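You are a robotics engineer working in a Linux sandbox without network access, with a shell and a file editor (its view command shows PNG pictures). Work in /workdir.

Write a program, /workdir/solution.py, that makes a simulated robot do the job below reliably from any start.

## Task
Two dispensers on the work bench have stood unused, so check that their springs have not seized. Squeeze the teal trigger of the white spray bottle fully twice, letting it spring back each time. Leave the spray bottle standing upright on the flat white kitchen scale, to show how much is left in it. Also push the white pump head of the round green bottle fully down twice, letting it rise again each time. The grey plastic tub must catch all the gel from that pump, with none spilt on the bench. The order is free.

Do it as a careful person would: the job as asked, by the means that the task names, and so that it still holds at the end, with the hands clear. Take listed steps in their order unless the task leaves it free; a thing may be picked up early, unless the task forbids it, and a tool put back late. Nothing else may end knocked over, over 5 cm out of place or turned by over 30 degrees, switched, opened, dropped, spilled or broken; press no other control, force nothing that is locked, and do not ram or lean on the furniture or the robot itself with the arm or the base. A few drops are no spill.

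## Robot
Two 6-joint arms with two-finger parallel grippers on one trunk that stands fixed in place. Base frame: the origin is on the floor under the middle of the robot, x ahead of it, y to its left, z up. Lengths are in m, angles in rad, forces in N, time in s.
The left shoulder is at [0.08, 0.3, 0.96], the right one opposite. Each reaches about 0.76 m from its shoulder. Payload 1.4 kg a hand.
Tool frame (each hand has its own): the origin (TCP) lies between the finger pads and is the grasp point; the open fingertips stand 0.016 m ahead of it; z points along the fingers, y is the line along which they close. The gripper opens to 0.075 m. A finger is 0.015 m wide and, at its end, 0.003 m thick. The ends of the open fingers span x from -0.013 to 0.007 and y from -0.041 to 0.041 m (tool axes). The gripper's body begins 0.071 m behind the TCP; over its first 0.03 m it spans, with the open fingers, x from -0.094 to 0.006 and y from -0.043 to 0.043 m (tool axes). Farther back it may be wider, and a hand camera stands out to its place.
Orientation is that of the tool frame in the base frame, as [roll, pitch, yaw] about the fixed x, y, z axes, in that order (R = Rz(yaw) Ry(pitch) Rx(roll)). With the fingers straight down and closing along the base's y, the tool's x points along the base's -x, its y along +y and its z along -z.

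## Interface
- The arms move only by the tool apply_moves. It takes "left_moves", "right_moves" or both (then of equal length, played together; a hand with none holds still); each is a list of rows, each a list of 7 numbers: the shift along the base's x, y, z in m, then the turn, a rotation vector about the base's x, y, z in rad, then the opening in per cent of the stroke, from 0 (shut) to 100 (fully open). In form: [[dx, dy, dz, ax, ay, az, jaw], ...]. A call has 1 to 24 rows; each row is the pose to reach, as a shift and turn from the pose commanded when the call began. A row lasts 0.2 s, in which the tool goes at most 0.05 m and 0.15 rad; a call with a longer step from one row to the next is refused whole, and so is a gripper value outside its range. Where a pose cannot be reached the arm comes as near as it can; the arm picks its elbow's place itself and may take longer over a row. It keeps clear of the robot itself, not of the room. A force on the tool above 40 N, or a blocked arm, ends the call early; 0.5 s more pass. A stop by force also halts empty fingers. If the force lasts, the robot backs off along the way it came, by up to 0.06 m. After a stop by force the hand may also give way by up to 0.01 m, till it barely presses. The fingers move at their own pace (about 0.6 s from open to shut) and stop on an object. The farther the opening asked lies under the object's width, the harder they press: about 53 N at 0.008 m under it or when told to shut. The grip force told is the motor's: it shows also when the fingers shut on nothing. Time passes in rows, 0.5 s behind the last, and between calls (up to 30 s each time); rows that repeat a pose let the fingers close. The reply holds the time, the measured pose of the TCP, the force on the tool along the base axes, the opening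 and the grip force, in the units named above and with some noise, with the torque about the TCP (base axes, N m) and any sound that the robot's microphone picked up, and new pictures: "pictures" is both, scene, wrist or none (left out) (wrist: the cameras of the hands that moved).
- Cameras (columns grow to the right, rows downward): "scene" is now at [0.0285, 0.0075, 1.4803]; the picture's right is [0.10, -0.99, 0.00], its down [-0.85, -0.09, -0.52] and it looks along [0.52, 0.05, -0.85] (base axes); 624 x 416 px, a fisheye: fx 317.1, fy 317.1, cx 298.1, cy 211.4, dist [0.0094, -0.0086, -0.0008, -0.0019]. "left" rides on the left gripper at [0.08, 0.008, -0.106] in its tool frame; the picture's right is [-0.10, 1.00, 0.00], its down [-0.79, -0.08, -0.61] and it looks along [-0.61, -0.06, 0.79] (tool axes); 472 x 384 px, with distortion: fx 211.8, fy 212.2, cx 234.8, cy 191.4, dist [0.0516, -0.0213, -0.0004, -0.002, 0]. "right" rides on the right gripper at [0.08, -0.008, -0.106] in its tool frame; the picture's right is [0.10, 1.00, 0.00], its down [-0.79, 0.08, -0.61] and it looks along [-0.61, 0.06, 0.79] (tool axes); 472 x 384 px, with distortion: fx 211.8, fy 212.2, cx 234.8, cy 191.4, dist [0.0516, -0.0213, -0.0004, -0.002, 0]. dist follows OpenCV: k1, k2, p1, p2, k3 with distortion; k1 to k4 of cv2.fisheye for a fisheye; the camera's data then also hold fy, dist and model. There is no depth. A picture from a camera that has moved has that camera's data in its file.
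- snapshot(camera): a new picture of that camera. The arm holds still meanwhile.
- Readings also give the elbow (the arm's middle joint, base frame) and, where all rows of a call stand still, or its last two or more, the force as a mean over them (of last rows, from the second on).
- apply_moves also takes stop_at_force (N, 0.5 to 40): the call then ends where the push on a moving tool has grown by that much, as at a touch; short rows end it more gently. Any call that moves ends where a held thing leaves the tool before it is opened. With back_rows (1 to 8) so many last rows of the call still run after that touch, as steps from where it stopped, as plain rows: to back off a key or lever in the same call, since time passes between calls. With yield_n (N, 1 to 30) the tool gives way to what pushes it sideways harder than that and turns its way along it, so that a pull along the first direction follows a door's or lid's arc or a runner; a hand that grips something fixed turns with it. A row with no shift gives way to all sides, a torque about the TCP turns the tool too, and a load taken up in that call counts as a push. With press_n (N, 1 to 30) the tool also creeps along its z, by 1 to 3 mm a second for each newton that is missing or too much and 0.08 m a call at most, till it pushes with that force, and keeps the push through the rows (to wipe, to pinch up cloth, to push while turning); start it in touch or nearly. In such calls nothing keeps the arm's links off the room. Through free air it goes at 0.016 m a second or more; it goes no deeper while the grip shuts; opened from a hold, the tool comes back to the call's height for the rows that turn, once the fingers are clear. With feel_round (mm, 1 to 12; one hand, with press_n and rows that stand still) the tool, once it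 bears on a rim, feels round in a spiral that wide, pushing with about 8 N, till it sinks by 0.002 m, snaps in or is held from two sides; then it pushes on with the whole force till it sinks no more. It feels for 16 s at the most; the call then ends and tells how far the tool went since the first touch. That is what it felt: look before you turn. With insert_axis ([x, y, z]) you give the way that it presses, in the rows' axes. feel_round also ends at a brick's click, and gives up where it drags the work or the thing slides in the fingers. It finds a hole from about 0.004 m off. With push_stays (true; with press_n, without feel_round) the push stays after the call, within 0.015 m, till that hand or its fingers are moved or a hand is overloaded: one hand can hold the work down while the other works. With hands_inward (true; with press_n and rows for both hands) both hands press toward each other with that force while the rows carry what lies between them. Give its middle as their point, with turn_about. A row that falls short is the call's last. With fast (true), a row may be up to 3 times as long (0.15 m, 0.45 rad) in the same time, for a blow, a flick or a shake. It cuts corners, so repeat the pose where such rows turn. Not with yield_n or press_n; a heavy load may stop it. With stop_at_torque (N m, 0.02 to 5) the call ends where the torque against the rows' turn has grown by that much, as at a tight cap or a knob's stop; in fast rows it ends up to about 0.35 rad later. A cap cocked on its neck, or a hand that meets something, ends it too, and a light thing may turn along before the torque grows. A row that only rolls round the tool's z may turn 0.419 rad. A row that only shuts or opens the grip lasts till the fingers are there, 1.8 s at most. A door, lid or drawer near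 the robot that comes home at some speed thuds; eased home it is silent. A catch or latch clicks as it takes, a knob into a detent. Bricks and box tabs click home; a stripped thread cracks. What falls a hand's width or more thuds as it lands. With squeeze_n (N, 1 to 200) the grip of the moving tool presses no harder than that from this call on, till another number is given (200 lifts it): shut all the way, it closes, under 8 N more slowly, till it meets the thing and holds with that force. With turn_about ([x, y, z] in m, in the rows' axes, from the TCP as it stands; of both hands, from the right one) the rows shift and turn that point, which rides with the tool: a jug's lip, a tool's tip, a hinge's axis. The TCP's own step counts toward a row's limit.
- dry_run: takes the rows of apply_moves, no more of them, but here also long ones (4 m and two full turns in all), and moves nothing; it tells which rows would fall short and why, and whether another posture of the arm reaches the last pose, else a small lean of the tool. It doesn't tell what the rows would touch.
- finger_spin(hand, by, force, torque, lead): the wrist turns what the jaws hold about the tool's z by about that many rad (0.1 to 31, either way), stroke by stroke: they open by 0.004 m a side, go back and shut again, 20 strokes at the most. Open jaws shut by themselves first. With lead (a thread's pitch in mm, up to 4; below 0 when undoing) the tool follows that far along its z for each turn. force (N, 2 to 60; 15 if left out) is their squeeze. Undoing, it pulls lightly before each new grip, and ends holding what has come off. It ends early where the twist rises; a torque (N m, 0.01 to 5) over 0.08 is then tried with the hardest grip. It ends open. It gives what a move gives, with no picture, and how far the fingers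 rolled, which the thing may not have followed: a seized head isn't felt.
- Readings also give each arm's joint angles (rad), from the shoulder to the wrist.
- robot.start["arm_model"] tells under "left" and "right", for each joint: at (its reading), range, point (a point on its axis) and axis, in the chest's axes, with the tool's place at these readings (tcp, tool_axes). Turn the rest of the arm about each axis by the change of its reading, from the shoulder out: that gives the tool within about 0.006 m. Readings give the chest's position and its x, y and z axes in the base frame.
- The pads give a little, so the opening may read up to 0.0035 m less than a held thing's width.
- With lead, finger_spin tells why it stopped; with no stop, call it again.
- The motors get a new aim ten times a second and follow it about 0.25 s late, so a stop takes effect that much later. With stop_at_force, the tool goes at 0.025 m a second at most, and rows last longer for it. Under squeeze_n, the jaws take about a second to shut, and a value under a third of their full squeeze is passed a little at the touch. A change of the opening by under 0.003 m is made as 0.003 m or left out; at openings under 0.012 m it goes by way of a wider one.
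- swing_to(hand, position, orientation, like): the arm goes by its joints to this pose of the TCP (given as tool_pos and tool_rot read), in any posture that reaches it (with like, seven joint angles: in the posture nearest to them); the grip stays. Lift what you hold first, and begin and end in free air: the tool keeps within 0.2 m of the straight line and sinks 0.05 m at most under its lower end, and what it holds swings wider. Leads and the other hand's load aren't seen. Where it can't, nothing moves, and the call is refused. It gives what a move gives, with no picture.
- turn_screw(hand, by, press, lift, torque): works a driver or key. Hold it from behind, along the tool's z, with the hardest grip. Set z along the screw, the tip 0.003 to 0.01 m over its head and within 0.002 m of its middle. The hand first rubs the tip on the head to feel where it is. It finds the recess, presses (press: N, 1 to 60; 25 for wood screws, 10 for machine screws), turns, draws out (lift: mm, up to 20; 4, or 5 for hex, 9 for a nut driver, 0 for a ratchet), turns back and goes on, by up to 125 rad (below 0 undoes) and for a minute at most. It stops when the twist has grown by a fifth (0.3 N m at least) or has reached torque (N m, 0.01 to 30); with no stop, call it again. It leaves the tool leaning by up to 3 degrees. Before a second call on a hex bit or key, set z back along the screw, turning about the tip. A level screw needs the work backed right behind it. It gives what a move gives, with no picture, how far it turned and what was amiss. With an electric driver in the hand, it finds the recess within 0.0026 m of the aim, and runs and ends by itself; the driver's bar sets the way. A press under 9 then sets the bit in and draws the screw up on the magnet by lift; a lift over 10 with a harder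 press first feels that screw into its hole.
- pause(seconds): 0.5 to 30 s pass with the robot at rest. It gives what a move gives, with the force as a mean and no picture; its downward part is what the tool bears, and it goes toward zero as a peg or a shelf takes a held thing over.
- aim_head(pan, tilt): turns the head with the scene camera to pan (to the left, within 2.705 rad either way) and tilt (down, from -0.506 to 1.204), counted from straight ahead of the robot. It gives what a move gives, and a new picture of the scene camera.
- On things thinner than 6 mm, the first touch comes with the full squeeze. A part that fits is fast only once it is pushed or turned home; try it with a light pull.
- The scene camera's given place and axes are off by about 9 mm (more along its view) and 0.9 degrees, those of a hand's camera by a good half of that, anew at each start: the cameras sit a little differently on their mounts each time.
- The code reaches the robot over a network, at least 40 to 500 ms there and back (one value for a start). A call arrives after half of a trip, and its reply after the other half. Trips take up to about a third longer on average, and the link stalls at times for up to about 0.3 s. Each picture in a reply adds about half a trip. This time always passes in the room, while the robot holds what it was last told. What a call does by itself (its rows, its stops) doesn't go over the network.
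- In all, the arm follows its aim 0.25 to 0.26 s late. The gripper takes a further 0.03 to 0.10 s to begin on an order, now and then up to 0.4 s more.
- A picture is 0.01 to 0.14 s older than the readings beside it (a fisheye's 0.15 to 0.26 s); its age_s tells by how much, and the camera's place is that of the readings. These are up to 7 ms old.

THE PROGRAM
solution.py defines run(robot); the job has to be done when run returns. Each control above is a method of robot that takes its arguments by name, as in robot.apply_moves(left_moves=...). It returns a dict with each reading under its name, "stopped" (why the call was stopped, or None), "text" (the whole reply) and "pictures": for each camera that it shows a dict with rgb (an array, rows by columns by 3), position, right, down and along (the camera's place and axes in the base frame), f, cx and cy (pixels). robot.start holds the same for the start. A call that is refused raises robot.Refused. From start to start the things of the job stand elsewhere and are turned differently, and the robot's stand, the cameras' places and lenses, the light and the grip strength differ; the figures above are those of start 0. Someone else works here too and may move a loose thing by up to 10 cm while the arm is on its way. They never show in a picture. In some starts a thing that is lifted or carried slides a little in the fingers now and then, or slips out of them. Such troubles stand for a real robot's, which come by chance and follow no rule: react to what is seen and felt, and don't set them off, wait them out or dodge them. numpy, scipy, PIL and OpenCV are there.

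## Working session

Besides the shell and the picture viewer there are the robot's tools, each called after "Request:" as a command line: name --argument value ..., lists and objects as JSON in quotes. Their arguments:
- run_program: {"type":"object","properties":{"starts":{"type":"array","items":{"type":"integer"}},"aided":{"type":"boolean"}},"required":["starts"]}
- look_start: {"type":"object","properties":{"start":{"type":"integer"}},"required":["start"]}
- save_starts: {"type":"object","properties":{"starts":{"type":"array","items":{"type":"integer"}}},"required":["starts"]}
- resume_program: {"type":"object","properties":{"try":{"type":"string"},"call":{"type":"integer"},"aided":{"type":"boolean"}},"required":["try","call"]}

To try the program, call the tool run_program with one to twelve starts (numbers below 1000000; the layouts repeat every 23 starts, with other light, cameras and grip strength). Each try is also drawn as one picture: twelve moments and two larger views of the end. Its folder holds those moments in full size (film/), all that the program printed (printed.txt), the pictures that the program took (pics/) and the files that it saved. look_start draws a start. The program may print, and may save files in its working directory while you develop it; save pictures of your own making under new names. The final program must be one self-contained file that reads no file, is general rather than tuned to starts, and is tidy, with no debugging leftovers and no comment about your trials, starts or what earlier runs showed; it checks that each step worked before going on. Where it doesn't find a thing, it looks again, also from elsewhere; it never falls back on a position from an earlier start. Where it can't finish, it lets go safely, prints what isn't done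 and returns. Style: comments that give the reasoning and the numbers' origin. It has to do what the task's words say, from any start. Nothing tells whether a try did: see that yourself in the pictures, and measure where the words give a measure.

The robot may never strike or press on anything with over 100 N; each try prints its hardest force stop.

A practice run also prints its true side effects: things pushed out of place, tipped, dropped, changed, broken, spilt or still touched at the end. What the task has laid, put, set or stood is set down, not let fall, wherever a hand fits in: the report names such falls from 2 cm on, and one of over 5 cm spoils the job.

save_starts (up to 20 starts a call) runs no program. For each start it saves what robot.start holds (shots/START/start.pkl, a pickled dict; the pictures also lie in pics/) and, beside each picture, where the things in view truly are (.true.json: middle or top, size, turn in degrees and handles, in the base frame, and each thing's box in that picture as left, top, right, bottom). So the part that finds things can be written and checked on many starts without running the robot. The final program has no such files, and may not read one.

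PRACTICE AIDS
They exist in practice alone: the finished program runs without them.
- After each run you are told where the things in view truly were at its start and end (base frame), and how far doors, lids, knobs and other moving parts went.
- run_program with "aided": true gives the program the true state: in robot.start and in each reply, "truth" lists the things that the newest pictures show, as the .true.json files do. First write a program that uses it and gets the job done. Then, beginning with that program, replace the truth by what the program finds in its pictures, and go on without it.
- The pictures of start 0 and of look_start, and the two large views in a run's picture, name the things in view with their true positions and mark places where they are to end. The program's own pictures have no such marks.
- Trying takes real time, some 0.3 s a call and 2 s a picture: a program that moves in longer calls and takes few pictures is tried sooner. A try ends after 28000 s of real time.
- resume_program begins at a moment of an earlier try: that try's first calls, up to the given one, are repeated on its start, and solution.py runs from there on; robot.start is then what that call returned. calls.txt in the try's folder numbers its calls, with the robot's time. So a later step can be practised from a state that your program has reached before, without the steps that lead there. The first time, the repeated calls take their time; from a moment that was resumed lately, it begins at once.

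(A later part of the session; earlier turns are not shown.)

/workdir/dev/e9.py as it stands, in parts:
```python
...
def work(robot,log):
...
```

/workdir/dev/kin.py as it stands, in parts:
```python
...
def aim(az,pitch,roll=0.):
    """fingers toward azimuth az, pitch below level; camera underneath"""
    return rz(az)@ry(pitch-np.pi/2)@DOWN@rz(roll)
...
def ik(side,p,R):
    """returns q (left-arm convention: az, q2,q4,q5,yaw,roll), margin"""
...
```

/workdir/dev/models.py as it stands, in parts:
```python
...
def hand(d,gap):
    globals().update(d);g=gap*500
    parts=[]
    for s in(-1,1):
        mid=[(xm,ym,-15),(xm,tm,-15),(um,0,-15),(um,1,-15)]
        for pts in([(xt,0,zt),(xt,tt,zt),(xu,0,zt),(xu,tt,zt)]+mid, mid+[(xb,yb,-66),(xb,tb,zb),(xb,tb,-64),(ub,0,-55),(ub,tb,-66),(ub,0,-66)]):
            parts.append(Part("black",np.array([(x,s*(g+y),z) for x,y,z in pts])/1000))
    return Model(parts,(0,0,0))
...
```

```bash
cd /workdir; cat > dev/arm.py <<'EOF'
import numpy as np
from scipy.spatial.transform import Rotation

def turn(vector):
    return Rotation.from_rotvec(vector).as_matrix()
def turn_z(angle):
    return turn([0, 0, angle])
def turn_y(angle):
    return turn([0, angle, 0])
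def rotation_vector(matrix):
    return Rotation.from_matrix(matrix).as_rotvec()

LEVEL = np.array([[0.0, 0, 1], [0, 1, 0], [-1, 0, 0]])
def pointing(heading, dip=0.0, roll=0.0):
    return turn_z(heading) @ turn_y(dip) @ LEVEL @ turn_z(roll)

UPPER, FORE, WRIST, BEND = 0.264, 0.2523, 0.074, 0.2405
TOOL = np.array([0.044, 0, 0.1664])
LOW = np.array([-1.5, -1.536, 0.035, -1.536, -1.536, -2.059])
HIGH = np.array([1.5, 2.059, 3.054, 1.536, 1.536, 2.059])
STIFFNESS = np.array([80, 80, 80, 10, 10, 10.0])
FRICTION = np.array([3.5, 7, 7, 7, 6, 3.5]) / 1000

class Arm:
    def __init__(self, robot, side):
        self.robot, self.side = robot, side
        self.shoulder = np.array([0.06, 0.3 if side == "left" else -0.3, 0.96])
        self.jaw, self.load = 100, 0.0
        self.read(robot.start)
        self.forget()

    def forward(self, joints):
        swing, shoulder, elbow, bend, yaw, roll = joints
        fore, dip = shoulder + elbow - BEND, shoulder + elbow + bend - np.pi / 2
        out = 0.02 + UPPER * np.sin(shoulder) + FORE * np.sin(fore) + WRIST * np.cos(dip)
        up = UPPER * np.cos(shoulder) + FORE * np.cos(fore) - WRIST * np.sin(dip)
        axes = turn_z(swing) @ turn_y(dip) @ turn_z(yaw) @ LEVEL @ turn_z(roll)
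        return self.shoulder + turn_z(swing) @ [out, 0, up] + axes @ TOOL, axes

    def inverse(self, place, axes):
        x, y, z = place - axes @ TOOL - self.shoulder
        swing = np.arctan2(y, x)
        along = turn_z(-swing) @ axes[:, 2]
        yaw, dip = np.arcsin(np.clip(along[1], -1, 1)), np.arctan2(-along[2], along[0])
        out, up = np.hypot(x, y) - 0.02 - WRIST * np.cos(dip), z + WRIST * np.sin(dip)
        fold = np.arccos(np.clip((out ** 2 + up ** 2 - UPPER ** 2 - FORE ** 2) / (2 * UPPER * FORE), -1, 1))
        shoulder = np.arctan2(out, up) - np.arctan2(FORE * np.sin(fold), UPPER + FORE * np.cos(fold))
        rest = (turn_z(swing) @ turn_y(dip) @ turn_z(yaw) @ LEVEL).T @ axes
        return np.array([swing, shoulder, fold + BEND, dip + np.pi / 2 - shoulder - fold - BEND, yaw, np.arctan2(rest[1, 0], rest[0, 0])])

    def room(self, place, axes):
        joints = self.inverse(place, axes)
        return min((joints - LOW).min(), (HIGH - joints).min(), joints[2] - BEND - 0.3)

    def give(self, joints):
        """Joint lag per newton of upward push of the hand."""
        height = self.forward(joints)[0][2]
        return np.array([self.forward(joints + step)[0][2] - height for step in 1e-5 * np.eye(6)]) / 1e-5 / STIFFNESS

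    def read(self, reply):
        self.place = np.array(reply[self.side + "_tool_pos"])
        self.axes = Rotation.from_euler("xyz", reply[self.side + "_tool_rot"]).as_matrix()
        self.joints = self.inverse(self.place, self.axes)
        self.force = np.array(reply[self.side + "_ft_force"])
        self.gap, self.grip = reply[self.side + "_finger_gap"], reply[self.side + "_grasp_force"]

    def forget(self):
        self.aim, self.bias = self.joints.copy(), np.zeros(6)

    def play(self, goals, pace=0.03, **options):
        path = [self.aim]
        for goal in goals:
            (p, R), (p1, R1), start = self.forward(path[-1]), self.forward(goal), path[-1]
            count = max(np.linalg.norm(p1 - p) / pace, np.linalg.norm(rotation_vector(R1 @ R.T)) / 0.1, np.abs(goal - start).max() / 0.1, 1)
            path += list(np.linspace(start, goal, int(np.ceil(count)) + 1)[1:])
        for first in range(0, len(path) - 1, 24):
            (p, R), *poses = map(self.forward, path[first:first + 25])
            rows = [[*map(float, p1 - p), *map(float, rotation_vector(R1 @ R.T)), self.jaw] for p1, R1 in poses]
            reply = self.robot.apply_moves(**{self.side + "_moves": rows}, **options)
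            self.read(reply)
            self.text=reply['text']
            if reply["stopped"]:
                print('STOP',reply["stopped"])
                self.forget()
                return False
        self.aim = path[-1]
        return True

    def reach(self, place, axes, tries=1, within=0.0012, **options):
        goal = self.inverse(place, axes)
        for _ in range(tries):
            push = FRICTION * np.tanh((goal - self.joints) / 0.004) + self.load * self.give(goal)
            if not self.play([goal + self.bias + push], **options):
                return False
            self.bias += 0.6 * (goal - self.joints)
            if DEBUG: print('  reach',self.side[0],place.round(3),((self.place-place)*1000).round(1),(self.bias*1000).round())
            if np.linalg.norm(self.place - place) < within:
                break
        return True
DEBUG=True
import pickle
def thing(truth,name):
    if isinstance(truth,dict): truth=truth['things']
    for t in truth:
        if t['name']==name: return t
def now(res,name):
    t=thing(res['truth'],name); return t and t['now']
LOG=[]
def snap(a,cam=None,tag=''):
    res=a.robot.snapshot(camera=cam or a.side)
    LOG.append(dict(kind='pic',tag=tag,cam=cam or a.side,pic=res['pictures'][cam or a.side],p=a.place,R=a.axes,gap=a.gap,truth=res.get('truth')))
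    return res
def run(robot):
    np.set_printoptions(precision=3,suppress=True,linewidth=170)
    try: work(robot)
    finally: pickle.dump(LOG,open('log.pkl','wb'))
EOF
cd dev; python3 - <<'EOF'
from arm import *
import kin,pickle
np.set_printoptions(precision=3,suppress=True,linewidth=170)
class R: start=pickle.load(open('../shots/0/start.pkl','rb'))
a=Arm(R,'right');print(a.joints,kin.ik('right',a.place,a.axes)[0],a.forward(a.joints)[0]-a.place)
print(pointing(.3,.2,.5)-kin.aim(.3,.2,.5))
for p in[(.52,-.2),(.52,-.1),(.57,-.15),(.62,-.15),(.62,-.1),(.62,-.2),(.66,-.15),(.70,-.15),(.46,-.15),(.57,-.3)]:
    p=np.r_[p,1.045];out=[]
    for az in range(0,100,4):
      for dip in (0,4,8,12,16):
        for roll in (75,90,105):
            Rr=pointing(*np.radians([az,dip,roll]))
            if min(a.room(p,Rr),a.room(p+[0,0,.05],Rr))<.2: continue
            q=a.inverse(p,Rr);g=a.give(q)
            out.append((abs(g).max()*1000,az,dip,roll,*q,*g*1000))
    out=np.array(out)
    if len(out)==0: print(p,'none');continue
    print(p,out[out[:,0].argmin()]); o=out[(out[:,2]==4)&(out[:,3]==90)]
    if len(o): print('      ',o[o[:,0].argmin()])
EOF
```

```text
[ 0.004  0.138  2.066  0.933  0.007 -0.002] [ 0.004  0.138  2.066  0.933  0.007 -0.002] [-0.  0.  0.]
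[[-0.  0.  0.]
 [ 0.  0.  0.]
 [-0.  0. -0.]]
[ 0.52  -0.2    1.045] [ 6.473 68.     4.    90.    -0.159  0.505  1.768 -0.398  1.336  1.275  0.    -5.229 -3.633 -6.473  5.136  4.389]
       [ 6.473 68.     4.    90.    -0.159  0.505  1.768 -0.398  1.336  1.275  0.    -5.229 -3.633 -6.473  5.136  4.389]
[ 0.52  -0.1    1.045] [ 6.68  80.     4.    90.     0.061  0.614  1.597 -0.348  1.326  1.288  0.    -5.641 -3.741 -6.68   4.932  4.389]
       [ 6.68  80.     4.    90.     0.061  0.614  1.597 -0.348  1.326  1.288  0.    -5.641 -3.741 -6.68   4.932  4.389]
[ 0.57  -0.15   1.045] [ 7.37  72.     4.    90.    -0.043  0.709  1.446 -0.329  1.291  1.325  0.    -6.039 -3.89  -7.37   4.336  4.389]
       [ 7.37  72.     4.    90.    -0.043  0.709  1.446 -0.329  1.291  1.325  0.    -6.039 -3.89  -7.37   4.336  4.389]
[ 0.62  -0.15   1.045] [ 7.443 72.     4.    90.    -0.039  0.925  1.061 -0.163  1.287  1.329  0.    -6.672 -4.036 -7.443  4.279  4.389]
       [ 7.443 72.     4.    90.    -0.039  0.925  1.061 -0.163  1.287  1.329  0.    -6.672 -4.036 -7.443  4.279  4.389]
[ 0.62  -0.1    1.045] [ 7.804 76.     4.    90.     0.05   0.991  0.942 -0.126  1.268  1.345  0.    -6.867 -4.106 -7.804  4.018  4.389]
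       [ 7.804 76.     4.    90.     0.05   0.991  0.942 -0.126  1.268  1.345  0.    -6.867 -4.106 -7.804  4.018  4.389]
[ 0.62  -0.2    1.045] [ 7.042 68.     4.    90.    -0.13   0.887  1.125 -0.17   1.308  1.308  0.    -6.529 -3.971 -7.042  4.604  4.389]
       [ 7.042 68.     4.    90.    -0.13   0.887  1.125 -0.17   1.308  1.308  0.    -6.529 -3.971 -7.042  4.604  4.389]
[ 0.66  -0.15   1.045] [  9.096  68.      0.    105.     -0.035   1.101   0.894  -0.424   1.222   1.833   0.     -7.18   -4.238  -9.096   0.      4.25 ]
       [ 10.065  64.      4.     90.     -0.033   1.011   0.923  -0.194   1.144   1.416   0.     -7.185  -4.388 -10.065   2.857   4.389]
[ 0.7   -0.15   1.045] [ 13.95   52.      0.     90.     -0.014   1.057   0.932  -0.418   0.922   1.571   0.     -7.722  -4.848 -13.95    0.      4.4  ]
       [ 15.121  48.      4.     90.     -0.005   0.981   1.     -0.305   0.84    1.493   0.     -7.741  -4.999 -15.121   1.601   4.389]
[ 0.46  -0.15   1.045] [ 7.142 72.     4.    90.    -0.055  0.331  2.039 -0.532  1.303  1.314  0.    -4.64  -3.568 -7.142  4.519  4.389]
       [ 7.142 72.     4.    90.    -0.055  0.331  2.039 -0.532  1.303  1.314  0.    -4.64  -3.568 -7.142  4.519  4.389]
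[ 0.57  -0.3    1.045] [ 6.964 56.     4.    90.    -0.343  0.637  1.562 -0.353  1.311  1.304  0.    -5.753 -3.79  -6.964  4.671  4.389]
       [ 6.964 56.     4.    90.    -0.343  0.637  1.562 -0.353  1.311  1.304  0.    -5.753 -3.79  -6.964  4.671  4.389]
```

```bash
cd /workdir; cat > dev/e10.py <<'EOF'
def work(robot):
    a=Arm(robot,'right')
    a.reach(np.array([a.place[0]-.03,a.place[1],max(1.0,a.place[2])]),a.axes)
    a.reach(np.array([0.36,-0.33,1.13]),pointing(0,.5))
    pump=np.array(thing(robot.start['truth'],'stain gel pump')['handles'][0])
    R=max((pointing(np.radians(az),.07,np.pi/2) for az in range(0,100,2) if a.room(pump,pointing(np.radians(az),.07,np.pi/2))>.22),key=lambda R:R[1,2]);v=R[:,2]
    p0=pump+[0,0,.005]+R[:,0]*.003
    a.jaw=0
    a.reach(p0-v*.03+[0,0,.05],R,2);snap(a,tag='pump far')
    a.reach(p0+[0,0,.025],R,3);snap(a,tag='pump near')
    up=a.inverse(p0+[0,0,.025],R)
    def at(F):
        q=a.inverse(p0-[0,0,min(.013,F/1600)+F*.0003],R);return q+a.bias-F*a.give(q)
    for P,H in((26,3),(30,3),(34,3),(34,8),(38,3),(42,3)):
        a.reach(p0+[0,0,.025],R,2)
        a.reach(p0+[0,0,.004],R,2,pace=.012)
        a.play([at(12)],pace=.025);s=now(snap(a,tag='pump press'),'stain gel pump');print('12:',s,a.force,(a.place-p0)*1000)
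        ok=a.play([at(P)]*(H+1)+[at(20)],pace=.04)
        t=snap(a,tag='pump press');b=thing(t['truth'],'stain gel pump bottle')
        print(P,H,ok,now(t,'stain gel pump'),a.force,(a.place-p0)*1000,'lag',a.aim-a.joints,'peak lag',at(P)-a.joints,b['centre'],b['tilt'])
        a.play([up+a.bias],pace=.04);print('up',(a.place-p0)*1000)
        if abs(a.aim-a.joints).max()>.05:a.forget();print('forgot')
    a.reach(p0-v*.03+[0,0,.06],R)
    a.reach(np.array([0.36,-0.33,1.13]),pointing(0,.5))
EOF
cat dev/arm.py dev/e10.py > solution.py
```

```text
(no output)
```

Request:
run_program --starts '[0,1]' --aided true

```text
start 0: the program ran to its end; ended at 67 s after 63 calls; force stops 0; side effects: none; picture: runs/011_start0/film.png
truly, at the start (base frame, m): spray bottle trigger middle [0.504, 0.043, 1.085], turned to -0.0 degrees (shut 0.0, open 20.0); spray bottle middle [0.532, 0.066, 0.995], turned 39.0 degrees; kitchen scale pan top [0.548, 0.26, 0.878], turned -90.0 degrees; stain gel pump middle [0.592, -0.15, 1.038], slid to -0.0 (shut 0.0, open 0.013); kitchen scale tare button middle [0.444, 0.205, 0.879], slid to -0.0 (shut 0.0, open 0.002); kitchen scale middle [0.53, 0.26, 0.869], turned -90.0 degrees; drip tub middle [0.57, -0.2, 0.91], turned 90.0 degrees; sponge middle [0.7, 0.32, 0.876]; stain gel pump bottle middle [0.57, -0.15, 0.934], turned 90.0 degrees; soap end middle [0.73, 0.13, 0.867], turned 60.0 degrees; face cloth middle [0.53, 0.679, 0.863], its own corners [[0.621, 0.572, 0.863], [0.638, 0.768, 0.863], [0.442, 0.783, 0.863], [0.422, 0.59, 0.864]], 100% lying open; enamel bowl middle [0.82, 0.23, 0.888], turned 90.0 degrees; docket pad middle [0.72, -0.42, 0.864], turned -90.0 degrees; dosing cup middle [0.82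, 0.4, 0.898], turned -90.0 degrees; soap end middle [0.76, 0.06, 0.863], turned 110.0 degrees
truly, at the end (base frame, m): spray bottle trigger middle [0.504, 0.043, 1.085], turned to -0.0 degrees (shut 0.0, open 20.0); spray bottle middle [0.532, 0.066, 0.995], turned 39.0 degrees; kitchen scale pan top [0.548, 0.26, 0.878], turned -90.0 degrees; stain gel pump middle [0.592, -0.15, 1.038], slid to -0.0 (shut 0.0, open 0.013); kitchen scale tare button middle [0.444, 0.205, 0.879], slid to -0.0 (shut 0.0, open 0.002); kitchen scale middle [0.53, 0.26, 0.869], turned -90.0 degrees; sponge middle [0.7, 0.32, 0.876]; stain gel pump bottle middle [0.57, -0.15, 0.934], turned 90.0 degrees; drip tub middle [0.57, -0.2, 0.91], turned 90.0 degrees; soap end middle [0.73, 0.13, 0.867], turned 60.0 degrees; face cloth middle [0.53, 0.679, 0.863], its own corners [[0.621, 0.572, 0.863], [0.638, 0.768, 0.863], [0.442, 0.783, 0.863], [0.422, 0.59, 0.864]], 100% lying open; enamel bowl middle [0.82, 0.23, 0.888], turned 90.0 degrees; dosing cup middle [0.82, 0.4, 0.898], turned -90.0 degrees; soap end middle [0.76, 0.06, 0.863], turned 110.0 degrees; docket pad middle [0.72, -0.42, 0.864], turned -90.0 degrees
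truly, parts that move: spray bottle trigger turns from 0 (shut) to 20 (open) degrees: -0 at the start, -0 to -0 on the way, -0 at the end; stain gel pump slides from 0 (shut) to 13 (open) mm: -0 at the start, -0 to 11 on the way, -0 at the end; kitchen scale tare button slides from 0 (shut) to 2 (open) mm: -0 at the start, -0 to -0 on the way, -0 at the end; bobble remover switch turns from 0 (shut) to 50 (open) degrees: -0 at the start, -0 to -0 on the way, -0 at the end
n something outside); the commanded pose is now the measured one
34 3 False 0.0026 [-5.8  1.3  6.2] [ 0.953 -1.027  2.3  ] lag [0. 0. 0. 0. 0. 0.] peak lag [ 0.002  0.22   0.172  0.266 -0.167 -0.229] [0.57, -0.15, 0.934] 0
up [ 1.453 -0.527  5.7  ]
  reach r [ 0.567 -0.149  1.079] [  2.3  -0.9 -18. ] [  1. -16.  -7.  -8.   3.   6.]
  reach r [ 0.567 -0.149  1.079] [  2.   -0.8 -16.7] [  2. -31. -14. -15.   4.  10.]
  reach r [ 0.567 -0.149  1.058] [2.9 0.1 2.8] [  1. -31.  -6. -19.  11.  13.]
  reach r [ 0.567 -0.149  1.058] [ 2.2 -0.5  2.2] [  2. -29.  -4. -13.  17.  16.]
12: 0.0065 [-1.7 -2.3 15.2] [ 4.053 -0.527 -3.8  ]
STOP stopped in row 6 (right hand): the arm was blocked (hand on something outside); the commanded pose is now the measured one
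34 8 False 0.0023 [-5.2  0.8  5.9] [ 1.553 -1.527  3.3  ] lag [0. 0. 0. 0. 0. 0.] peak lag [ 0.003  0.226  0.163  0.281 -0.157 -0.219] [0.57, -0.15, 0.934] 0
up [ 2.253 -1.027  5.8  ]
  reach r [ 0.567 -0.149  1.079] [  1.8  -0.8 -18.4] [  1. -15.  -6. -15.   2.  12.]
  reach r [ 0.567 -0.149  1.079] [  2.   -0.5 -17.2] [  1. -31. -10. -31.   4.  22.]
  reach r [ 0.567 -0.149  1.058] [ 1.4 -0.9  2.5] [  2. -28.  -5. -43.   9.  32.]
  reach r [ 0.567 -0.149  1.058] [ 1.4 -0.7  2.1] [  3. -26.  -5. -37.  13.  30.]
12: 0.0066 [-1.9 -1.  15.6] [ 3.353 -1.127 -4.2  ]
STOP stopped in row 5 (right hand): the arm was blocked (hand on something outside); the commanded pose is now the measured one
38 3 False 0.0025 [-5.7  1.2  7.2] [ 0.353 -2.327  2.5  ] lag [0. 0. 0. 0. 0. 0.] peak lag [ 0.005  0.255  0.165  0.338 -0.176 -0.247] [0.57, -0.15, 0.934] 0
up [ 1.553 -1.327  5.3  ]
  reach r [ 0.567 -0.149  1.079] [  1.9  -1.4 -18.8] [  2. -17.  -2. -23.  -0.  12.]
  reach r [ 0.567 -0.149  1.079] [  3.2  -0.7 -16.3] [  2. -33.  -3. -41.   4.  25.]
  reach r [ 0.567 -0.149  1.058] [ 3.4 -0.1  2.3] [  2. -32.   1. -38.  14.  25.]
  reach r [ 0.567 -0.149  1.058] [ 2.3 -0.4  1. ] [  2. -29.   4. -47.  24.  33.]
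12: 0.0063 [-0.8 -1.7 15.1] [ 4.053 -0.627 -3.5  ]
STOP stopped in row 5 (right hand): the arm was blocked (hand on something outside); the commanded pose is now the measured one
42 3 False 0.003 [-6.8 -0.1  5.3] [ 1.553 -1.627  4.4  ] lag [0. 0. 0. 0. 0. 0.] peak lag [ 0.004  0.276  0.19   0.379 -0.194 -0.277] [0.57, -0.15, 0.934] 0
up [ 2.453 -0.927  4.9  ]
  reach r [ 0.558 -0.178  1.116] [  5.1  -1.  -33.4] [  0. -21. -19. -34.  19.  23.]
  reach r [ 0.36 -0.33  1.13] [ 8.5  4.  -6.1] [-15.  15. -98.  69.  45. -43.]

start 1: the program ran to its end; ended at 69 s after 65 calls; force stops 0; side effects: none; picture: runs/011_start1/film.png
truly, at the start (base frame, m): spray bottle middle [0.511, 0.033, 0.995], turned 171.0 degrees; kitchen scale pan top [0.598, 0.26, 0.878], turned -90.0 degrees; stain gel pump middle [0.642, -0.15, 1.038], slid to -0.0 (shut 0.0, open 0.013); kitchen scale middle [0.58, 0.26, 0.869], turned -90.0 degrees; drip tub middle [0.62, -0.2, 0.91], turned 90.0 degrees; stain gel pump bottle middle [0.62, -0.15, 0.934], turned 90.0 degrees; sponge middle [0.75, 0.32, 0.876]; soap end middle [0.78, 0.13, 0.867], turned 60.0 degrees; face cloth middle [0.58, 0.679, 0.863], its own corners [[0.671, 0.572, 0.863], [0.688, 0.768, 0.863], [0.492, 0.783, 0.863], [0.472, 0.59, 0.864]], 100% lying open
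truly, at the end (base frame, m): spray bottle trigger middle [0.548, 0.027, 1.085], turned to -0.0 degrees (shut 0.0, open 20.0); spray bottle middle [0.511, 0.033, 0.995], turned 171.0 degrees; kitchen scale pan top [0.598, 0.26, 0.878], turned -90.0 degrees; stain gel pump middle [0.624, -0.151, 1.038], slid to -0.0 (shut 0.0, open 0.013); kitchen scale middle [0.58, 0.26, 0.869], turned -90.0 degrees; stain gel pump bottle middle [0.602, -0.152, 0.934], turned 93.0 degrees; drip tub middle [0.62, -0.2, 0.91], turned 90.0 degrees; sponge middle [0.75, 0.32, 0.876]; soap end middle [0.78, 0.13, 0.867], turned 60.0 degrees; face cloth middle [0.58, 0.679, 0.863], its own corners [[0.671, 0.572, 0.863], [0.688, 0.768, 0.863], [0.492, 0.783, 0.863], [0.472, 0.59, 0.864]], 100% lying open
truly, parts that move: stain gel pump slides from 0 (shut) to 13 (open) mm: -0 at the start, -0 to 9.4 on the way, -0 at the end; spray bottle trigger turns from 0 (shut) to 20 (open) degrees: -0 at the start, -0 to -0 on the way, -0 at the end
 something outside); the commanded pose is now the measured one
34 3 False 0.0006 [-10.2   0.    2. ] [ 2.353 -1.627  1.1  ] lag [0. 0. 0. 0. 0. 0.] peak lag [ 0.003  0.22   0.21   0.267 -0.172 -0.185] [0.614, -0.151, 0.934] 0
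up [ 2.253 -0.727 15.5  ]
  reach r [ 0.617 -0.149  1.079] [ 2.4 -0.9 -9.7] [  1. -11.   1.  -1.  -0.  -1.]
  reach r [ 0.617 -0.149  1.079] [ 2.3 -0.7 -8.2] [  2. -18.  -1.  -7.   4.   6.]
  reach r [ 0.617 -0.149  1.058] [ 1.1 -0.8  8.1] [  2. -19.  11.   9.  -0.   3.]
  reach r [ 0.617 -0.149  1.058] [ 0.7 -0.6  8. ] [  3. -13.  14.  16.   3.  -2.]
12: 0.0082 [-5.3 -0.7 16.3] [ 3.753 -0.627 -3.2  ]
STOP stopped in row 5 (right hand): the arm was blocked (hand on something outside); the commanded pose is now the measured one
34 8 False 0.0008 [-14.6   0.4   3.6] [ 0.253 -1.527 -1.6  ] lag [0. 0. 0. 0. 0. 0.] peak lag [ 0.003  0.223  0.204  0.242 -0.177 -0.167] [0.61, -0.151, 0.934] 0
up [ 0.953 -1.327 15.7  ]
  reach r [ 0.617 -0.149  1.079] [ 2.  -1.2 -8.2] [  1.  -7.  -0. -12.   4.   6.]
  reach r [ 0.617 -0.149  1.079] [ 2.5 -0.8 -7.9] [  2. -15.   3. -21.   7.  13.]
  reach r [ 0.617 -0.149  1.058] [ 1.3 -0.2  9. ] [  2. -18.  15.   8.   0.   2.]
  reach r [ 0.617 -0.149  1.058] [ 1.3 -0.4  8.9] [  3. -15.  22.  23.   1.  -6.]
12: 0.008 [-1.2 -1.4 17. ] [ 3.753 -0.227 -2.4  ]
STOP stopped in row 5 (right hand): the arm was blocked (hand on something outside); the commanded pose is now the measured one
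38 3 False 0.0036 [-9.   0.   2.7] [ 0.653 -0.727  4.9  ] lag [0. 0. 0. 0. 0. 0.] peak lag [ 0.001  0.266  0.209  0.318 -0.184 -0.181] [0.606, -0.152, 0.934] 0
up [ 2.153 -0.727 15.1  ]
  reach r [ 0.617 -0.149  1.079] [ 2.  -0.4 -8.5] [  0.  -3.  -3. -22.  10.   8.]
  reach r [ 0.617 -0.149  1.079] [ 1.9 -0.4 -8.2] [  0.  -6.  -7. -39.  19.  15.]
  reach r [ 0.617 -0.149  1.058] [ 1.7 -0.4  6.9] [  1. -15.  18. -34.   9.  13.]
  reach r [ 0.617 -0.149  1.058] [ 1.1 -0.2  7.3] [  1. -14.  30. -35.   9.  13.]
12: 0.0093 [ 3.5 -0.1 18.4] [ 2.353  0.073 -4.6  ]
STOP stopped in row 4 (right hand): the arm was blocked (hand on something outside); the commanded pose is now the measured one
42 3 False 0.0016 [-13.    1.    4.3] [-1.047 -0.927 -0.9  ] lag [0. 0. 0. 0. 0. 0.] peak lag [ 0.002  0.284  0.225  0.32  -0.212 -0.225] [0.602, -0.152, 0.934] 0
up [ 2.953 -1.027 17.1  ]
  reach r [ 0.608 -0.178  1.116] [  7.2   2.2 -27.9] [ -3. -19. -15. -10.  18.   5.]
  reach r [ 0.36 -0.33  1.13] [ 5.2  4.  -6.3] [-17.  12. -80.  68.  37. -38.]
```

```bash
cd /workdir; cat runs/011_start0/printed.txt | cut -c1-230; grep -v reach runs/011_start1/printed.txt | cut -c1-230
```

```text
  reach r [ 0.277 -0.298  1.   ] [-0.1  1.2  0.4] [-3. -4.  4. -5.  0. -2.]
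  reach r [ 0.36 -0.33  1.13] [-1.3  0.7 -0.1] [-7.  0.  1. -4.  5. -3.]
  reach r [ 0.558 -0.178  1.106] [-0.5 -2.8  1.1] [-3.  5. -1. -8.  6.  6.]
  reach r [ 0.558 -0.178  1.106] [ 0.9 -1.8  0.1] [ -1.   1.   5. -15.   4.  11.]
  reach r [ 0.567 -0.149  1.079] [0.4 0.3 3.5] [ -2.   2.  14. -25.   4.  14.]
  reach r [ 0.567 -0.149  1.079] [ 0.4 -0.5  0.9] [-1.  2. 10. -7.  3.  3.]
  reach r [ 0.567 -0.149  1.079] [-0.  -0.1  0.8] [-1.  1.  7.  8.  1. -8.]
  reach r [ 0.567 -0.149  1.058] [ 0.9 -0.4  2.5] [-0.  1. 16. -2. -0.  1.]
  reach r [ 0.567 -0.149  1.058] [ 0.8 -0.1  2.5] [ 0.  1. 16. 13. -1. -9.]
12: 0.0072 [ 5.9  0.1 15.3] [ 2.753 -1.627 -4.   ]
26 3 True 0.011 [-1.4  0.3 22.7] [  2.853  -0.927 -12.6  ] lag [ 0.001  0.13   0.1    0.158 -0.071 -0.101] peak lag [ 0.001  0.17   0.126  0.195 -0.097 -0.128] [0.57, -0.15, 0.934] 0
up [0.353 0.273 8.   ]
  reach r [ 0.567 -0.149  1.079] [  0.7  -0.1 -11.8] [ 0. -9. 11.  5. -0. -2.]
  reach r [ 0.567 -0.149  1.079] [-0.1 -0.1 -2.8] [ 0. -9.  4. 13.  1. -6.]
  reach r [ 0.567 -0.149  1.058] [-2.8  0.1  6.4] [ 0.  2. -1. 10.  1. -4.]
  reach r [ 0.567 -0.149  1.058] [-1.6 -0.4  3.2] [ 1.  7. -1.  8. -2. -3.]
12: 0.0064 [ 0.5 -1.4 15.1] [ 0.353 -0.227 -3.5  ]
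STOP stopped in row 6 (right hand): the arm was blocked (hand on something outside); the commanded pose is now the measured one
30 3 False 0.0028 [-4.   0.8  6.7] [-1.847 -0.927  2.5  ] lag [0. 0. 0. 0. 0. 0.] peak lag [ 0.002  0.214  0.129  0.252 -0.14  -0.169] [0.57, -0.15, 0.934] 0
up [-0.247 -0.527  6.7  ]
  reach r [ 0.567 -0.149  1.079] [  1.9  -1.  -17.9] [  1. -14.  -8. -12.   4.   6.]
  reach r [ 0.567 -0.149  1.079] [  1.7   0.3 -16.8] [  0. -27. -13. -31.   9.  21.]
  reach r [ 0.567 -0.149  1.058] [ 1.9 -0.7  2.6] [  1. -27.  -4. -44.  11.  30.]
  reach r [ 0.567 -0.149  1.058] [1.4 0.1 2.5] [  1. -26.   0. -47.  15.  34.]
12: 0.0063 [-0.8 -1.9 15.8] [ 3.353 -0.527 -3.5  ]
STOP stopped in row 6 (right hand): the arm was blocked (hand on something outside); the commanded pose is now the measured one
34 3 False 0.0026 [-5.8  1.3  6.2] [ 0.953 -1.027  2.3  ] lag [0. 0. 0. 0. 0. 0.] peak lag [ 0.002  0.22   0.172  0.266 -0.167 -0.229] [0.57, -0.15, 0.934] 0
up [ 1.453 -0.527  5.7  ]
  reach r [ 0.567 -0.149  1.079] [  2.3  -0.9 -18. ] [  1. -16.  -7.  -8.   3.   6.]
  reach r [ 0.567 -0.149  1.079] [  2.   -0.8 -16.7] [  2. -31. -14. -15.   4.  10.]
  reach r [ 0.567 -0.149  1.058] [2.9 0.1 2.8] [  1. -31.  -6. -19.  11.  13.]
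  reach r [ 0.567 -0.149  1.058] [ 2.2 -0.5  2.2] [  2. -29.  -4. -13.  17.  16.]
12: 0.0065 [-1.7 -2.3 15.2] [ 4.053 -0.527 -3.8  ]
STOP stopped in row 6 (right hand): the arm was blocked (hand on something outside); the commanded pose is now the measured one
34 8 False 0.0023 [-5.2  0.8  5.9] [ 1.553 -1.527  3.3  ] lag [0. 0. 0. 0. 0. 0.] peak lag [ 0.003  0.226  0.163  0.281 -0.157 -0.219] [0.57, -0.15, 0.934] 0
up [ 2.253 -1.027  5.8  ]
  reach r [ 0.567 -0.149  1.079] [  1.8  -0.8 -18.4] [  1. -15.  -6. -15.   2.  12.]
  reach r [ 0.567 -0.149  1.079] [  2.   -0.5 -17.2] [  1. -31. -10. -31.   4.  22.]
  reach r [ 0.567 -0.149  1.058] [ 1.4 -0.9  2.5] [  2. -28.  -5. -43.   9.  32.]
  reach r [ 0.567 -0.149  1.058] [ 1.4 -0.7  2.1] [  3. -26.  -5. -37.  13.  30.]
12: 0.0066 [-1.9 -1.  15.6] [ 3.353 -1.127 -4.2  ]
STOP stopped in row 5 (right hand): the arm was blocked (hand on something outside); the commanded pose is now the measured one
38 3 False 0.0025 [-5.7  1.2  7.2] [ 0.353 -2.327  2.5  ] lag [0. 0. 0. 0. 0. 0.] peak lag [ 0.005  0.255  0.165  0.338 -0.176 -0.247] [0.57, -0.15, 0.934] 0
up [ 1.553 -1.327  5.3  ]
  reach r [ 0.567 -0.149  1.079] [  1.9  -1.4 -18.8] [  2. -17.  -2. -23.  -0.  12.]
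  reach r [ 0.567 -0.149  1.079] [  3.2  -0.7 -16.3] [  2. -33.  -3. -41.   4.  25.]
  reach r [ 0.567 -0.149  1.058] [ 3.4 -0.1  2.3] [  2. -32.   1. -38.  14.  25.]
  reach r [ 0.567 -0.149  1.058] [ 2.3 -0.4  1. ] [  2. -29.   4. -47.  24.  33.]
12: 0.0063 [-0.8 -1.7 15.1] [ 4.053 -0.627 -3.5  ]
STOP stopped in row 5 (right hand): the arm was blocked (hand on something outside); the commanded pose is now the measured one
42 3 False 0.003 [-6.8 -0.1  5.3] [ 1.553 -1.627  4.4  ] lag [0. 0. 0. 0. 0. 0.] peak lag [ 0.004  0.276  0.19   0.379 -0.194 -0.277] [0.57, -0.15, 0.934] 0
up [ 2.453 -0.927  4.9  ]
  reach r [ 0.558 -0.178  1.116] [  5.1  -1.  -33.4] [  0. -21. -19. -34.  19.  23.]
  reach r [ 0.36 -0.33  1.13] [ 8.5  4.  -6.1] [-15.  15. -98.  69.  45. -43.]
12: 0.0089 [ 2.2  0.9 18.2] [2.953 0.273 0.2  ]
STOP stopped in row 5 (right hand): the arm was blocked (hand on something outside); the commanded pose is now the measured one
26 3 False 0.0017 [-11.7   0.1   3.7] [ 0.653 -0.327  6.9  ] lag [0. 0. 0. 0. 0. 0.] peak lag [ 0.001  0.213  0.119  0.201 -0.094 -0.154] [0.619, -0.15, 0.934] 0
up [ 2.253 -0.727 16.3  ]
12: 0.0091 [-2.1  0.4 17.2] [ 4.253 -0.327 -3.1  ]
STOP stopped in row 5 (right hand): the arm was blocked (hand on something outside); the commanded pose is now the measured one
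30 3 False 0.0007 [-10.9   0.3   2.4] [ 3.153 -1.527  2.5  ] lag [0. 0. 0. 0. 0. 0.] peak lag [ 0.003  0.2    0.189  0.214 -0.141 -0.182] [0.618, -0.151, 0.934] 0
up [ 2.553 -0.927 15.6  ]
12: 0.0084 [-3.3 -1.  17.3] [ 3.853 -0.527 -3.2  ]
STOP stopped in row 5 (right hand): the arm was blocked (hand on something outside); the commanded pose is now the measured one
34 3 False 0.0006 [-10.2   0.    2. ] [ 2.353 -1.627  1.1  ] lag [0. 0. 0. 0. 0. 0.] peak lag [ 0.003  0.22   0.21   0.267 -0.172 -0.185] [0.614, -0.151, 0.934] 0
up [ 2.253 -0.727 15.5  ]
12: 0.0082 [-5.3 -0.7 16.3] [ 3.753 -0.627 -3.2  ]
STOP stopped in row 5 (right hand): the arm was blocked (hand on something outside); the commanded pose is now the measured one
34 8 False 0.0008 [-14.6   0.4   3.6] [ 0.253 -1.527 -1.6  ] lag [0. 0. 0. 0. 0. 0.] peak lag [ 0.003  0.223  0.204  0.242 -0.177 -0.167] [0.61, -0.151, 0.934] 0
up [ 0.953 -1.327 15.7  ]
12: 0.008 [-1.2 -1.4 17. ] [ 3.753 -0.227 -2.4  ]
STOP stopped in row 5 (right hand): the arm was blocked (hand on something outside); the commanded pose is now the measured one
38 3 False 0.0036 [-9.   0.   2.7] [ 0.653 -0.727  4.9  ] lag [0. 0. 0. 0. 0. 0.] peak lag [ 0.001  0.266  0.209  0.318 -0.184 -0.181] [0.606, -0.152, 0.934] 0
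up [ 2.153 -0.727 15.1  ]
12: 0.0093 [ 3.5 -0.1 18.4] [ 2.353  0.073 -4.6  ]
STOP stopped in row 4 (right hand): the arm was blocked (hand on something outside); the commanded pose is now the measured one
42 3 False 0.0016 [-13.    1.    4.3] [-1.047 -0.927 -0.9  ] lag [0. 0. 0. 0. 0. 0.] peak lag [ 0.002  0.284  0.225  0.32  -0.212 -0.225] [0.602, -0.152, 0.934] 0
up [ 2.953 -1.027 17.1  ]
```

```bash
cd /workdir; cat > dev/e11.py <<'EOF'
def work(robot):
    global DEBUG
    DEBUG=False
    a=Arm(robot,'right')
    a.reach(np.array([a.place[0]-.03,a.place[1],max(1.0,a.place[2])]),a.axes)
    a.reach(np.array([0.36,-0.33,1.13]),pointing(0,.5))
    pump=np.array(thing(robot.start['truth'],'stain gel pump')['handles'][0])
    for yawmax,dip,roll in((1.42,.035,90),(1.2,.07,90)):
        R=max((pointing(np.radians(az),dip,np.radians(roll)) for az in range(0,90,1) if a.inverse(pump,pointing(np.radians(az),dip,np.radians(roll)))[4]<yawmax),key=lambda R:R[1,2]);v=R[:,2]
        p0=pump+[0,0,.005]+R[:,0]*.003
        print(a.inverse(p0,R),a.give(a.inverse(p0,R))*1000)
        a.jaw=0
        a.reach(p0+[0,0,.05],R,2)
        a.reach(p0+[0,0,.025],R,3)
        def at(F):
            q=a.inverse(p0-[0,0,min(.013,F/1600)+F*.0003],R);return q+a.bias-F*a.give(q)
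        a.reach(p0+[0,0,.008],R,1,pace=.012)
        for F in [8,14,17]+list(range(18,40)):
            ok=a.play([at(F)],pace=.03)
            if not ok: break
            p=a.place.copy();print(F,a.force,((a.place-p0)*1000).round(1),'lag',a.aim-a.joints,'cart %.3f'%np.linalg.norm(a.forward(a.aim)[0]-a.place),'rot %.3f'%np.linalg.norm(rotation_vector(a.forward(a.aim)[1]@a.axes.T)))
            r=robot.pause(seconds=1.5);a.read(r)
            if r['stopped'] or np.linalg.norm(a.place-p)>.004: print('   RESET',r['stopped'],a.force,r['text'][-300:]);a.forget();break
        a.reach(a.place+[0,0,.06],R);print('up',(a.place-p0)*1000);a.forget()
        print(now(snap(a),'stain gel pump'))
    a.reach(np.array([0.36,-0.33,1.13]),pointing(0,.5))
EOF
cat dev/arm.py dev/e11.py > solution.py
```

```text
(no output)
```

Request:
run_program --starts '[2,1]' --aided true

```text
start 2: the program ran to its end; ended at 127 s after 92 calls; force stops 0; side effects: none; picture: runs/012_start2/film.png
truly, at the start (base frame, m): spray bottle trigger middle [0.6, 0.067, 1.085], turned to -0.0 degrees (shut 0.0, open 20.0); spray bottle middle [0.582, 0.099, 0.995], turned 119.0 degrees; kitchen scale pan top [0.498, 0.26, 0.878], turned -90.0 degrees; stain gel pump middle [0.542, -0.15, 1.038], slid to -0.0 (shut 0.0, open 0.013); drip tub middle [0.52, -0.2, 0.91], turned 90.0 degrees; kitchen scale middle [0.48, 0.26, 0.869], turned -90.0 degrees; stain gel pump bottle middle [0.52, -0.15, 0.934], turned 90.0 degrees; sponge middle [0.65, 0.32, 0.876]; rubber stamp middle [0.67, -0.56, 0.899], turned -90.0 degrees; face cloth middle [0.48, 0.679, 0.863], its own corners [[0.571, 0.572, 0.863], [0.588, 0.768, 0.863], [0.392, 0.783, 0.863], [0.372, 0.59, 0.864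]], 100% lying open; knitted wool mat middle [0.828, -0.228, 0.863], its own corners [[0.919, -0.325, 0.863], [0.911, -0.128, 0.863], [0.742, -0.133, 0.863], [0.75, -0.33, 0.863]], 100% lying open; button blank dish middle [0.81, -0.44, 0.867], turned -90.0 degrees; bobble remover middle [0.79, -0.07, 0.914], turned -90.0 degrees
truly, at the end (base frame, m): spray bottle trigger middle [0.6, 0.067, 1.085], turned to -0.0 degrees (shut 0.0, open 20.0); spray bottle middle [0.582, 0.099, 0.995], turned 119.0 degrees; kitchen scale pan top [0.498, 0.26, 0.878], turned -90.0 degrees; stain gel pump middle [0.542, -0.15, 1.038], slid to -0.0 (shut 0.0, open 0.013); kitchen scale middle [0.48, 0.26, 0.869], turned -90.0 degrees; stain gel pump bottle middle [0.52, -0.15, 0.934], turned 90.0 degrees; drip tub middle [0.52, -0.2, 0.91], turned 90.0 degrees; sponge middle [0.65, 0.32, 0.876]; face cloth middle [0.48, 0.679, 0.863], its own corners [[0.571, 0.572, 0.863], [0.588, 0.768, 0.863], [0.392, 0.783, 0.863], [0.372, 0.59, 0.864]], 100% lying open; docket pad middle [0.67, -0.42, 0.864], turned -90.0 degrees
truly, parts that move: spray bottle trigger turns from 0 (shut) to 20 (open) degrees: -0 at the start, -0 to -0 on the way, -0 at the end; stain gel pump slides from 0 (shut) to 13 (open) mm: -0 at the start, -0 to 13 on the way, -0 at the end; bobble remover switch turns from 0 (shut) to 50 (open) degrees: -0 at the start, -0 to -0 on the way, -0 at the end
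 [ 0.002  0.077  0.03   0.05  -0.017 -0.015] cart 0.048 rot 0.144
14 [-4.5  1.  15. ] [ -1.2  -0.7 -10.7] lag [ 0.003  0.105  0.057  0.103 -0.042 -0.04 ] cart 0.076 rot 0.232
17 [ 0.9 -0.7 18.4] [ -1.4   0.2 -13.1] lag [ 0.001  0.121  0.067  0.138 -0.051 -0.06 ] cart 0.090 rot 0.276
18 [-0.1 -1.  19.1] [ -1.2   0.3 -13.7] lag [ 0.001  0.126  0.072  0.146 -0.054 -0.064] cart 0.095 rot 0.292
19 [-1.3 -0.6 19.6] [ -1.3  -0.  -14.9] lag [ 0.002  0.132  0.078  0.148 -0.058 -0.066] cart 0.099 rot 0.304
20 [ 0.2 -2.  22. ] [ -2.2   0.4 -17.2] lag [ 0.001  0.138  0.076  0.156 -0.061 -0.067] cart 0.102 rot 0.316
21 [-2.1 -1.  21.2] [ -2.1   0.2 -17.8] lag [ 0.001  0.142  0.079  0.172 -0.065 -0.078] cart 0.107 rot 0.330
22 [ 0.  -0.3 22.8] [ -2.4  -0.1 -18.8] lag [ 0.002  0.149  0.08   0.178 -0.067 -0.081] cart 0.111 rot 0.341
23 [ 0.   0.9 23. ] [ -2.4  -0.2 -19.3] lag [ 0.002  0.154  0.084  0.188 -0.07  -0.084] cart 0.115 rot 0.358
24 [-1.5  0.5 22.8] [ -1.2  -0.8 -23. ] lag [ 0.003  0.151  0.091  0.19  -0.072 -0.089] cart 0.117 rot 0.359
25 [ 0.2  0.  24. ] [ -1.4  -0.2 -24.1] lag [ 0.002  0.156  0.092  0.203 -0.074 -0.095] cart 0.120 rot 0.373
26 [-0.2  0.4 25.8] [ -1.3  -0.5 -24.5] lag [ 0.003  0.16   0.096  0.212 -0.078 -0.101] cart 0.125 rot 0.386
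27 [-1.3 -0.6 27. ] [ -1.5   0.2 -24.6] lag [ 0.001  0.168  0.103  0.206 -0.08  -0.099] cart 0.130 rot 0.397
28 [-1.8 -0.1 26.7] [ -1.2  -0.6 -24.8] lag [ 0.003  0.173  0.112  0.2   -0.086 -0.1  ] cart 0.134 rot 0.405
29 [ 1.7 -0.4 29.8] [ -1.2  -0.6 -24.9] lag [ 0.003  0.178  0.111  0.226 -0.088 -0.11 ] cart 0.139 rot 0.427
30 [ 1.5  0.1 30.1] [ -1.4  -0.2 -25.1] lag [ 0.002  0.184  0.112  0.243 -0.09  -0.113] cart 0.144 rot 0.449
31 [ 2.8 -1.3 31. ] [ -1.3   0.1 -25.5] lag [ 0.001  0.189  0.116  0.253 -0.092 -0.117] cart 0.148 rot 0.464
32 [-0.7  0.  31.6] [ -1.2  -0.2 -25.7] lag [ 0.002  0.195  0.118  0.267 -0.094 -0.122] cart 0.153 rot 0.481
33 [-1.4  0.  31. ] [ -1.2  -0.6 -26.1] lag [ 0.003  0.202  0.12   0.278 -0.096 -0.125] cart 0.157 rot 0.498
   RESET stopped (right hand): the arm was blocked (hand on something outside); the commanded pose is now the measured one [-2.5  1.3  5.1] 989, -0.306, 1.1961]
chest position: [-0.0002, 0.0001, 0.9601]
chest axes: [[1.0, 0.0, 0.0001], [0.0, 1.0, -0.0001], [-0.0001, 0.0001, 1.0]]
head pan, tilt: [0.113, 0.81]
stops so far: 2
stopped (right hand): the arm was blocked (hand on something outside); the commanded pose is now the measured one
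up [-2.259 -0.82  33.4  ]
-0.0

start 1: the program ran to its end; ended at 86 s after 57 calls; force stops 0; side effects: none; picture: runs/012_start1/film.png
truly, at the start (base frame, m): spray bottle middle [0.511, 0.033, 0.995], turned 171.0 degrees; kitchen scale pan top [0.598, 0.26, 0.878], turned -90.0 degrees; stain gel pump middle [0.642, -0.15, 1.038], slid to -0.0 (shut 0.0, open 0.013); kitchen scale middle [0.58, 0.26, 0.869], turned -90.0 degrees; drip tub middle [0.62, -0.2, 0.91], turned 90.0 degrees; stain gel pump bottle middle [0.62, -0.15, 0.934], turned 90.0 degrees; sponge middle [0.75, 0.32, 0.876]; soap end middle [0.78, 0.13, 0.867], turned 60.0 degrees; face cloth middle [0.58, 0.679, 0.863], its own corners [[0.671, 0.572, 0.863], [0.688, 0.768, 0.863], [0.492, 0.783, 0.863], [0.472, 0.59, 0.864]], 100% lying open
truly, at the end (base frame, m): spray bottle trigger middle [0.548, 0.027, 1.085], turned to -0.0 degrees (shut 0.0, open 20.0); spray bottle middle [0.511, 0.033, 0.995], turned 171.0 degrees; kitchen scale pan top [0.598, 0.26, 0.878], turned -90.0 degrees; stain gel pump middle [0.627, -0.148, 1.038], slid to -0.0 (shut 0.0, open 0.013); kitchen scale middle [0.58, 0.26, 0.869], turned -90.0 degrees; stain gel pump bottle middle [0.605, -0.149, 0.934], turned 93.0 degrees; drip tub middle [0.62, -0.2, 0.91], turned 90.0 degrees; sponge middle [0.75, 0.32, 0.876]; soap end middle [0.78, 0.13, 0.867], turned 60.0 degrees; face cloth middle [0.58, 0.679, 0.863], its own corners [[0.671, 0.572, 0.863], [0.688, 0.768, 0.863], [0.492, 0.783, 0.863], [0.472, 0.59, 0.864]], 100% lying open
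truly, parts that move: stain gel pump slides from 0 (shut) to 13 (open) mm: -0 at the start, -0 to 12.7 on the way, -0 at the end; spray bottle trigger turns from 0 (shut) to 20 (open) degrees: -0 at the start, -0 to -0 on the way, -0 at the end
.011  0.129  0.104  0.081 -0.103 -0.057] cart 0.115 rot 0.276
18 [-1.  -1.2 21.9] [  0.8   0.3 -12. ] lag [ 0.01   0.139  0.094  0.11  -0.107 -0.073] cart 0.120 rot 0.290
19 [ 1.5 -1.5 22.6] [  0.9   0.2 -14.2] lag [ 0.01   0.145  0.098  0.105 -0.11  -0.069] cart 0.124 rot 0.298
20 [ 2.8 -0.4 24.3] [ -0.2   0.3 -15.6] lag [ 0.01   0.162  0.076  0.143 -0.111 -0.085] cart 0.129 rot 0.314
21 [-2.5 -1.6 22.9] [ -0.2   0.3 -16.7] lag [ 0.01   0.166  0.088  0.127 -0.116 -0.079] cart 0.134 rot 0.323
22 [-3.2 -1.5 24.6] [  0.1   0.4 -17.7] lag [ 0.01   0.17   0.094  0.134 -0.12  -0.085] cart 0.139 rot 0.334
23 [-4.7  0.5 25.2] [ -0.2   0.3 -19.3] lag [ 0.01   0.179  0.086  0.15  -0.122 -0.089] cart 0.143 rot 0.348
   RESET stopped (right hand): the arm was blocked (hand on something outside); the commanded pose is now the measured one [-9.3  0.1  4. ] elbow: [0.3, -0.3089, 1.106]
chest position: [-0.0001, 0.0003, 0.96]
chest axes: [[1.0, 0.0, 0.0], [0.0, 1.0, -0.0001], [0.0, 0.0001, 1.0]]
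head pan, tilt: [0.457, 0.724]
stops so far: 1
stopped (right hand): the arm was blocked (hand on something outside); the commanded pose is now the measured one
up [-2.955 -1.672 48.   ]
-0.0
[-0.035  0.818  1.238 -0.3    1.18   1.4  ] [ 0.    -6.646 -4.237 -9.419  3.132  4.389]
8 [-1.  -0.8 11.8] [0.  0.7 7.7] lag [-0.005  0.066  0.064  0.098 -0.018 -0.05 ] cart 0.069 rot 0.185
14 [ 1.4 -0.7 17.8] [1.2 0.1 0.6] lag [-0.004  0.099  0.097  0.151 -0.038 -0.072] cart 0.104 rot 0.285
17 [-1.   2.  19.9] [ 1.3 -0.6 -3.3] lag [-0.003  0.116  0.111  0.182 -0.052 -0.085] cart 0.121 rot 0.337
18 [-0.5 -0.7 20.2] [ 1.3  0.1 -5.8] lag [-0.004  0.12   0.115  0.189 -0.055 -0.09 ] cart 0.126 rot 0.348
19 [ 2.4 -1.4 21.6] [ 1.1  1.  -7.6] lag [-0.005  0.125  0.116  0.206 -0.058 -0.099] cart 0.131 rot 0.364
20 [ 1.8  0.7 22.7] [ 1.   0.1 -8.7] lag [-0.004  0.132  0.122  0.206 -0.063 -0.097] cart 0.137 rot 0.380
21 [ 3.9  0.1 23.8] [  1.1  -0.1 -10.2] lag [-0.003  0.137  0.124  0.225 -0.067 -0.1  ] cart 0.142 rot 0.402
22 [ 2.1 -0.7 23.4] [  0.9   0.6 -10.4] lag [-0.005  0.149  0.123  0.232 -0.064 -0.101] cart 0.148 rot 0.418
23 [-2.1  0.7 24.3] [  1.7  -1.1 -11.9] lag [-0.002  0.153  0.129  0.237 -0.067 -0.104] cart 0.153 rot 0.431
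24 [ 5.3  0.4 26.5] [  1.7  -0.  -12.7] lag [-0.004  0.159  0.134  0.238 -0.068 -0.107] cart 0.159 rot 0.442
STOP stopped in row 1 (right hand): the arm was blocked (hand on something outside); the commanded pose is now the measured one
up [-1.359 -0.52  48.6  ]
-0.0
```

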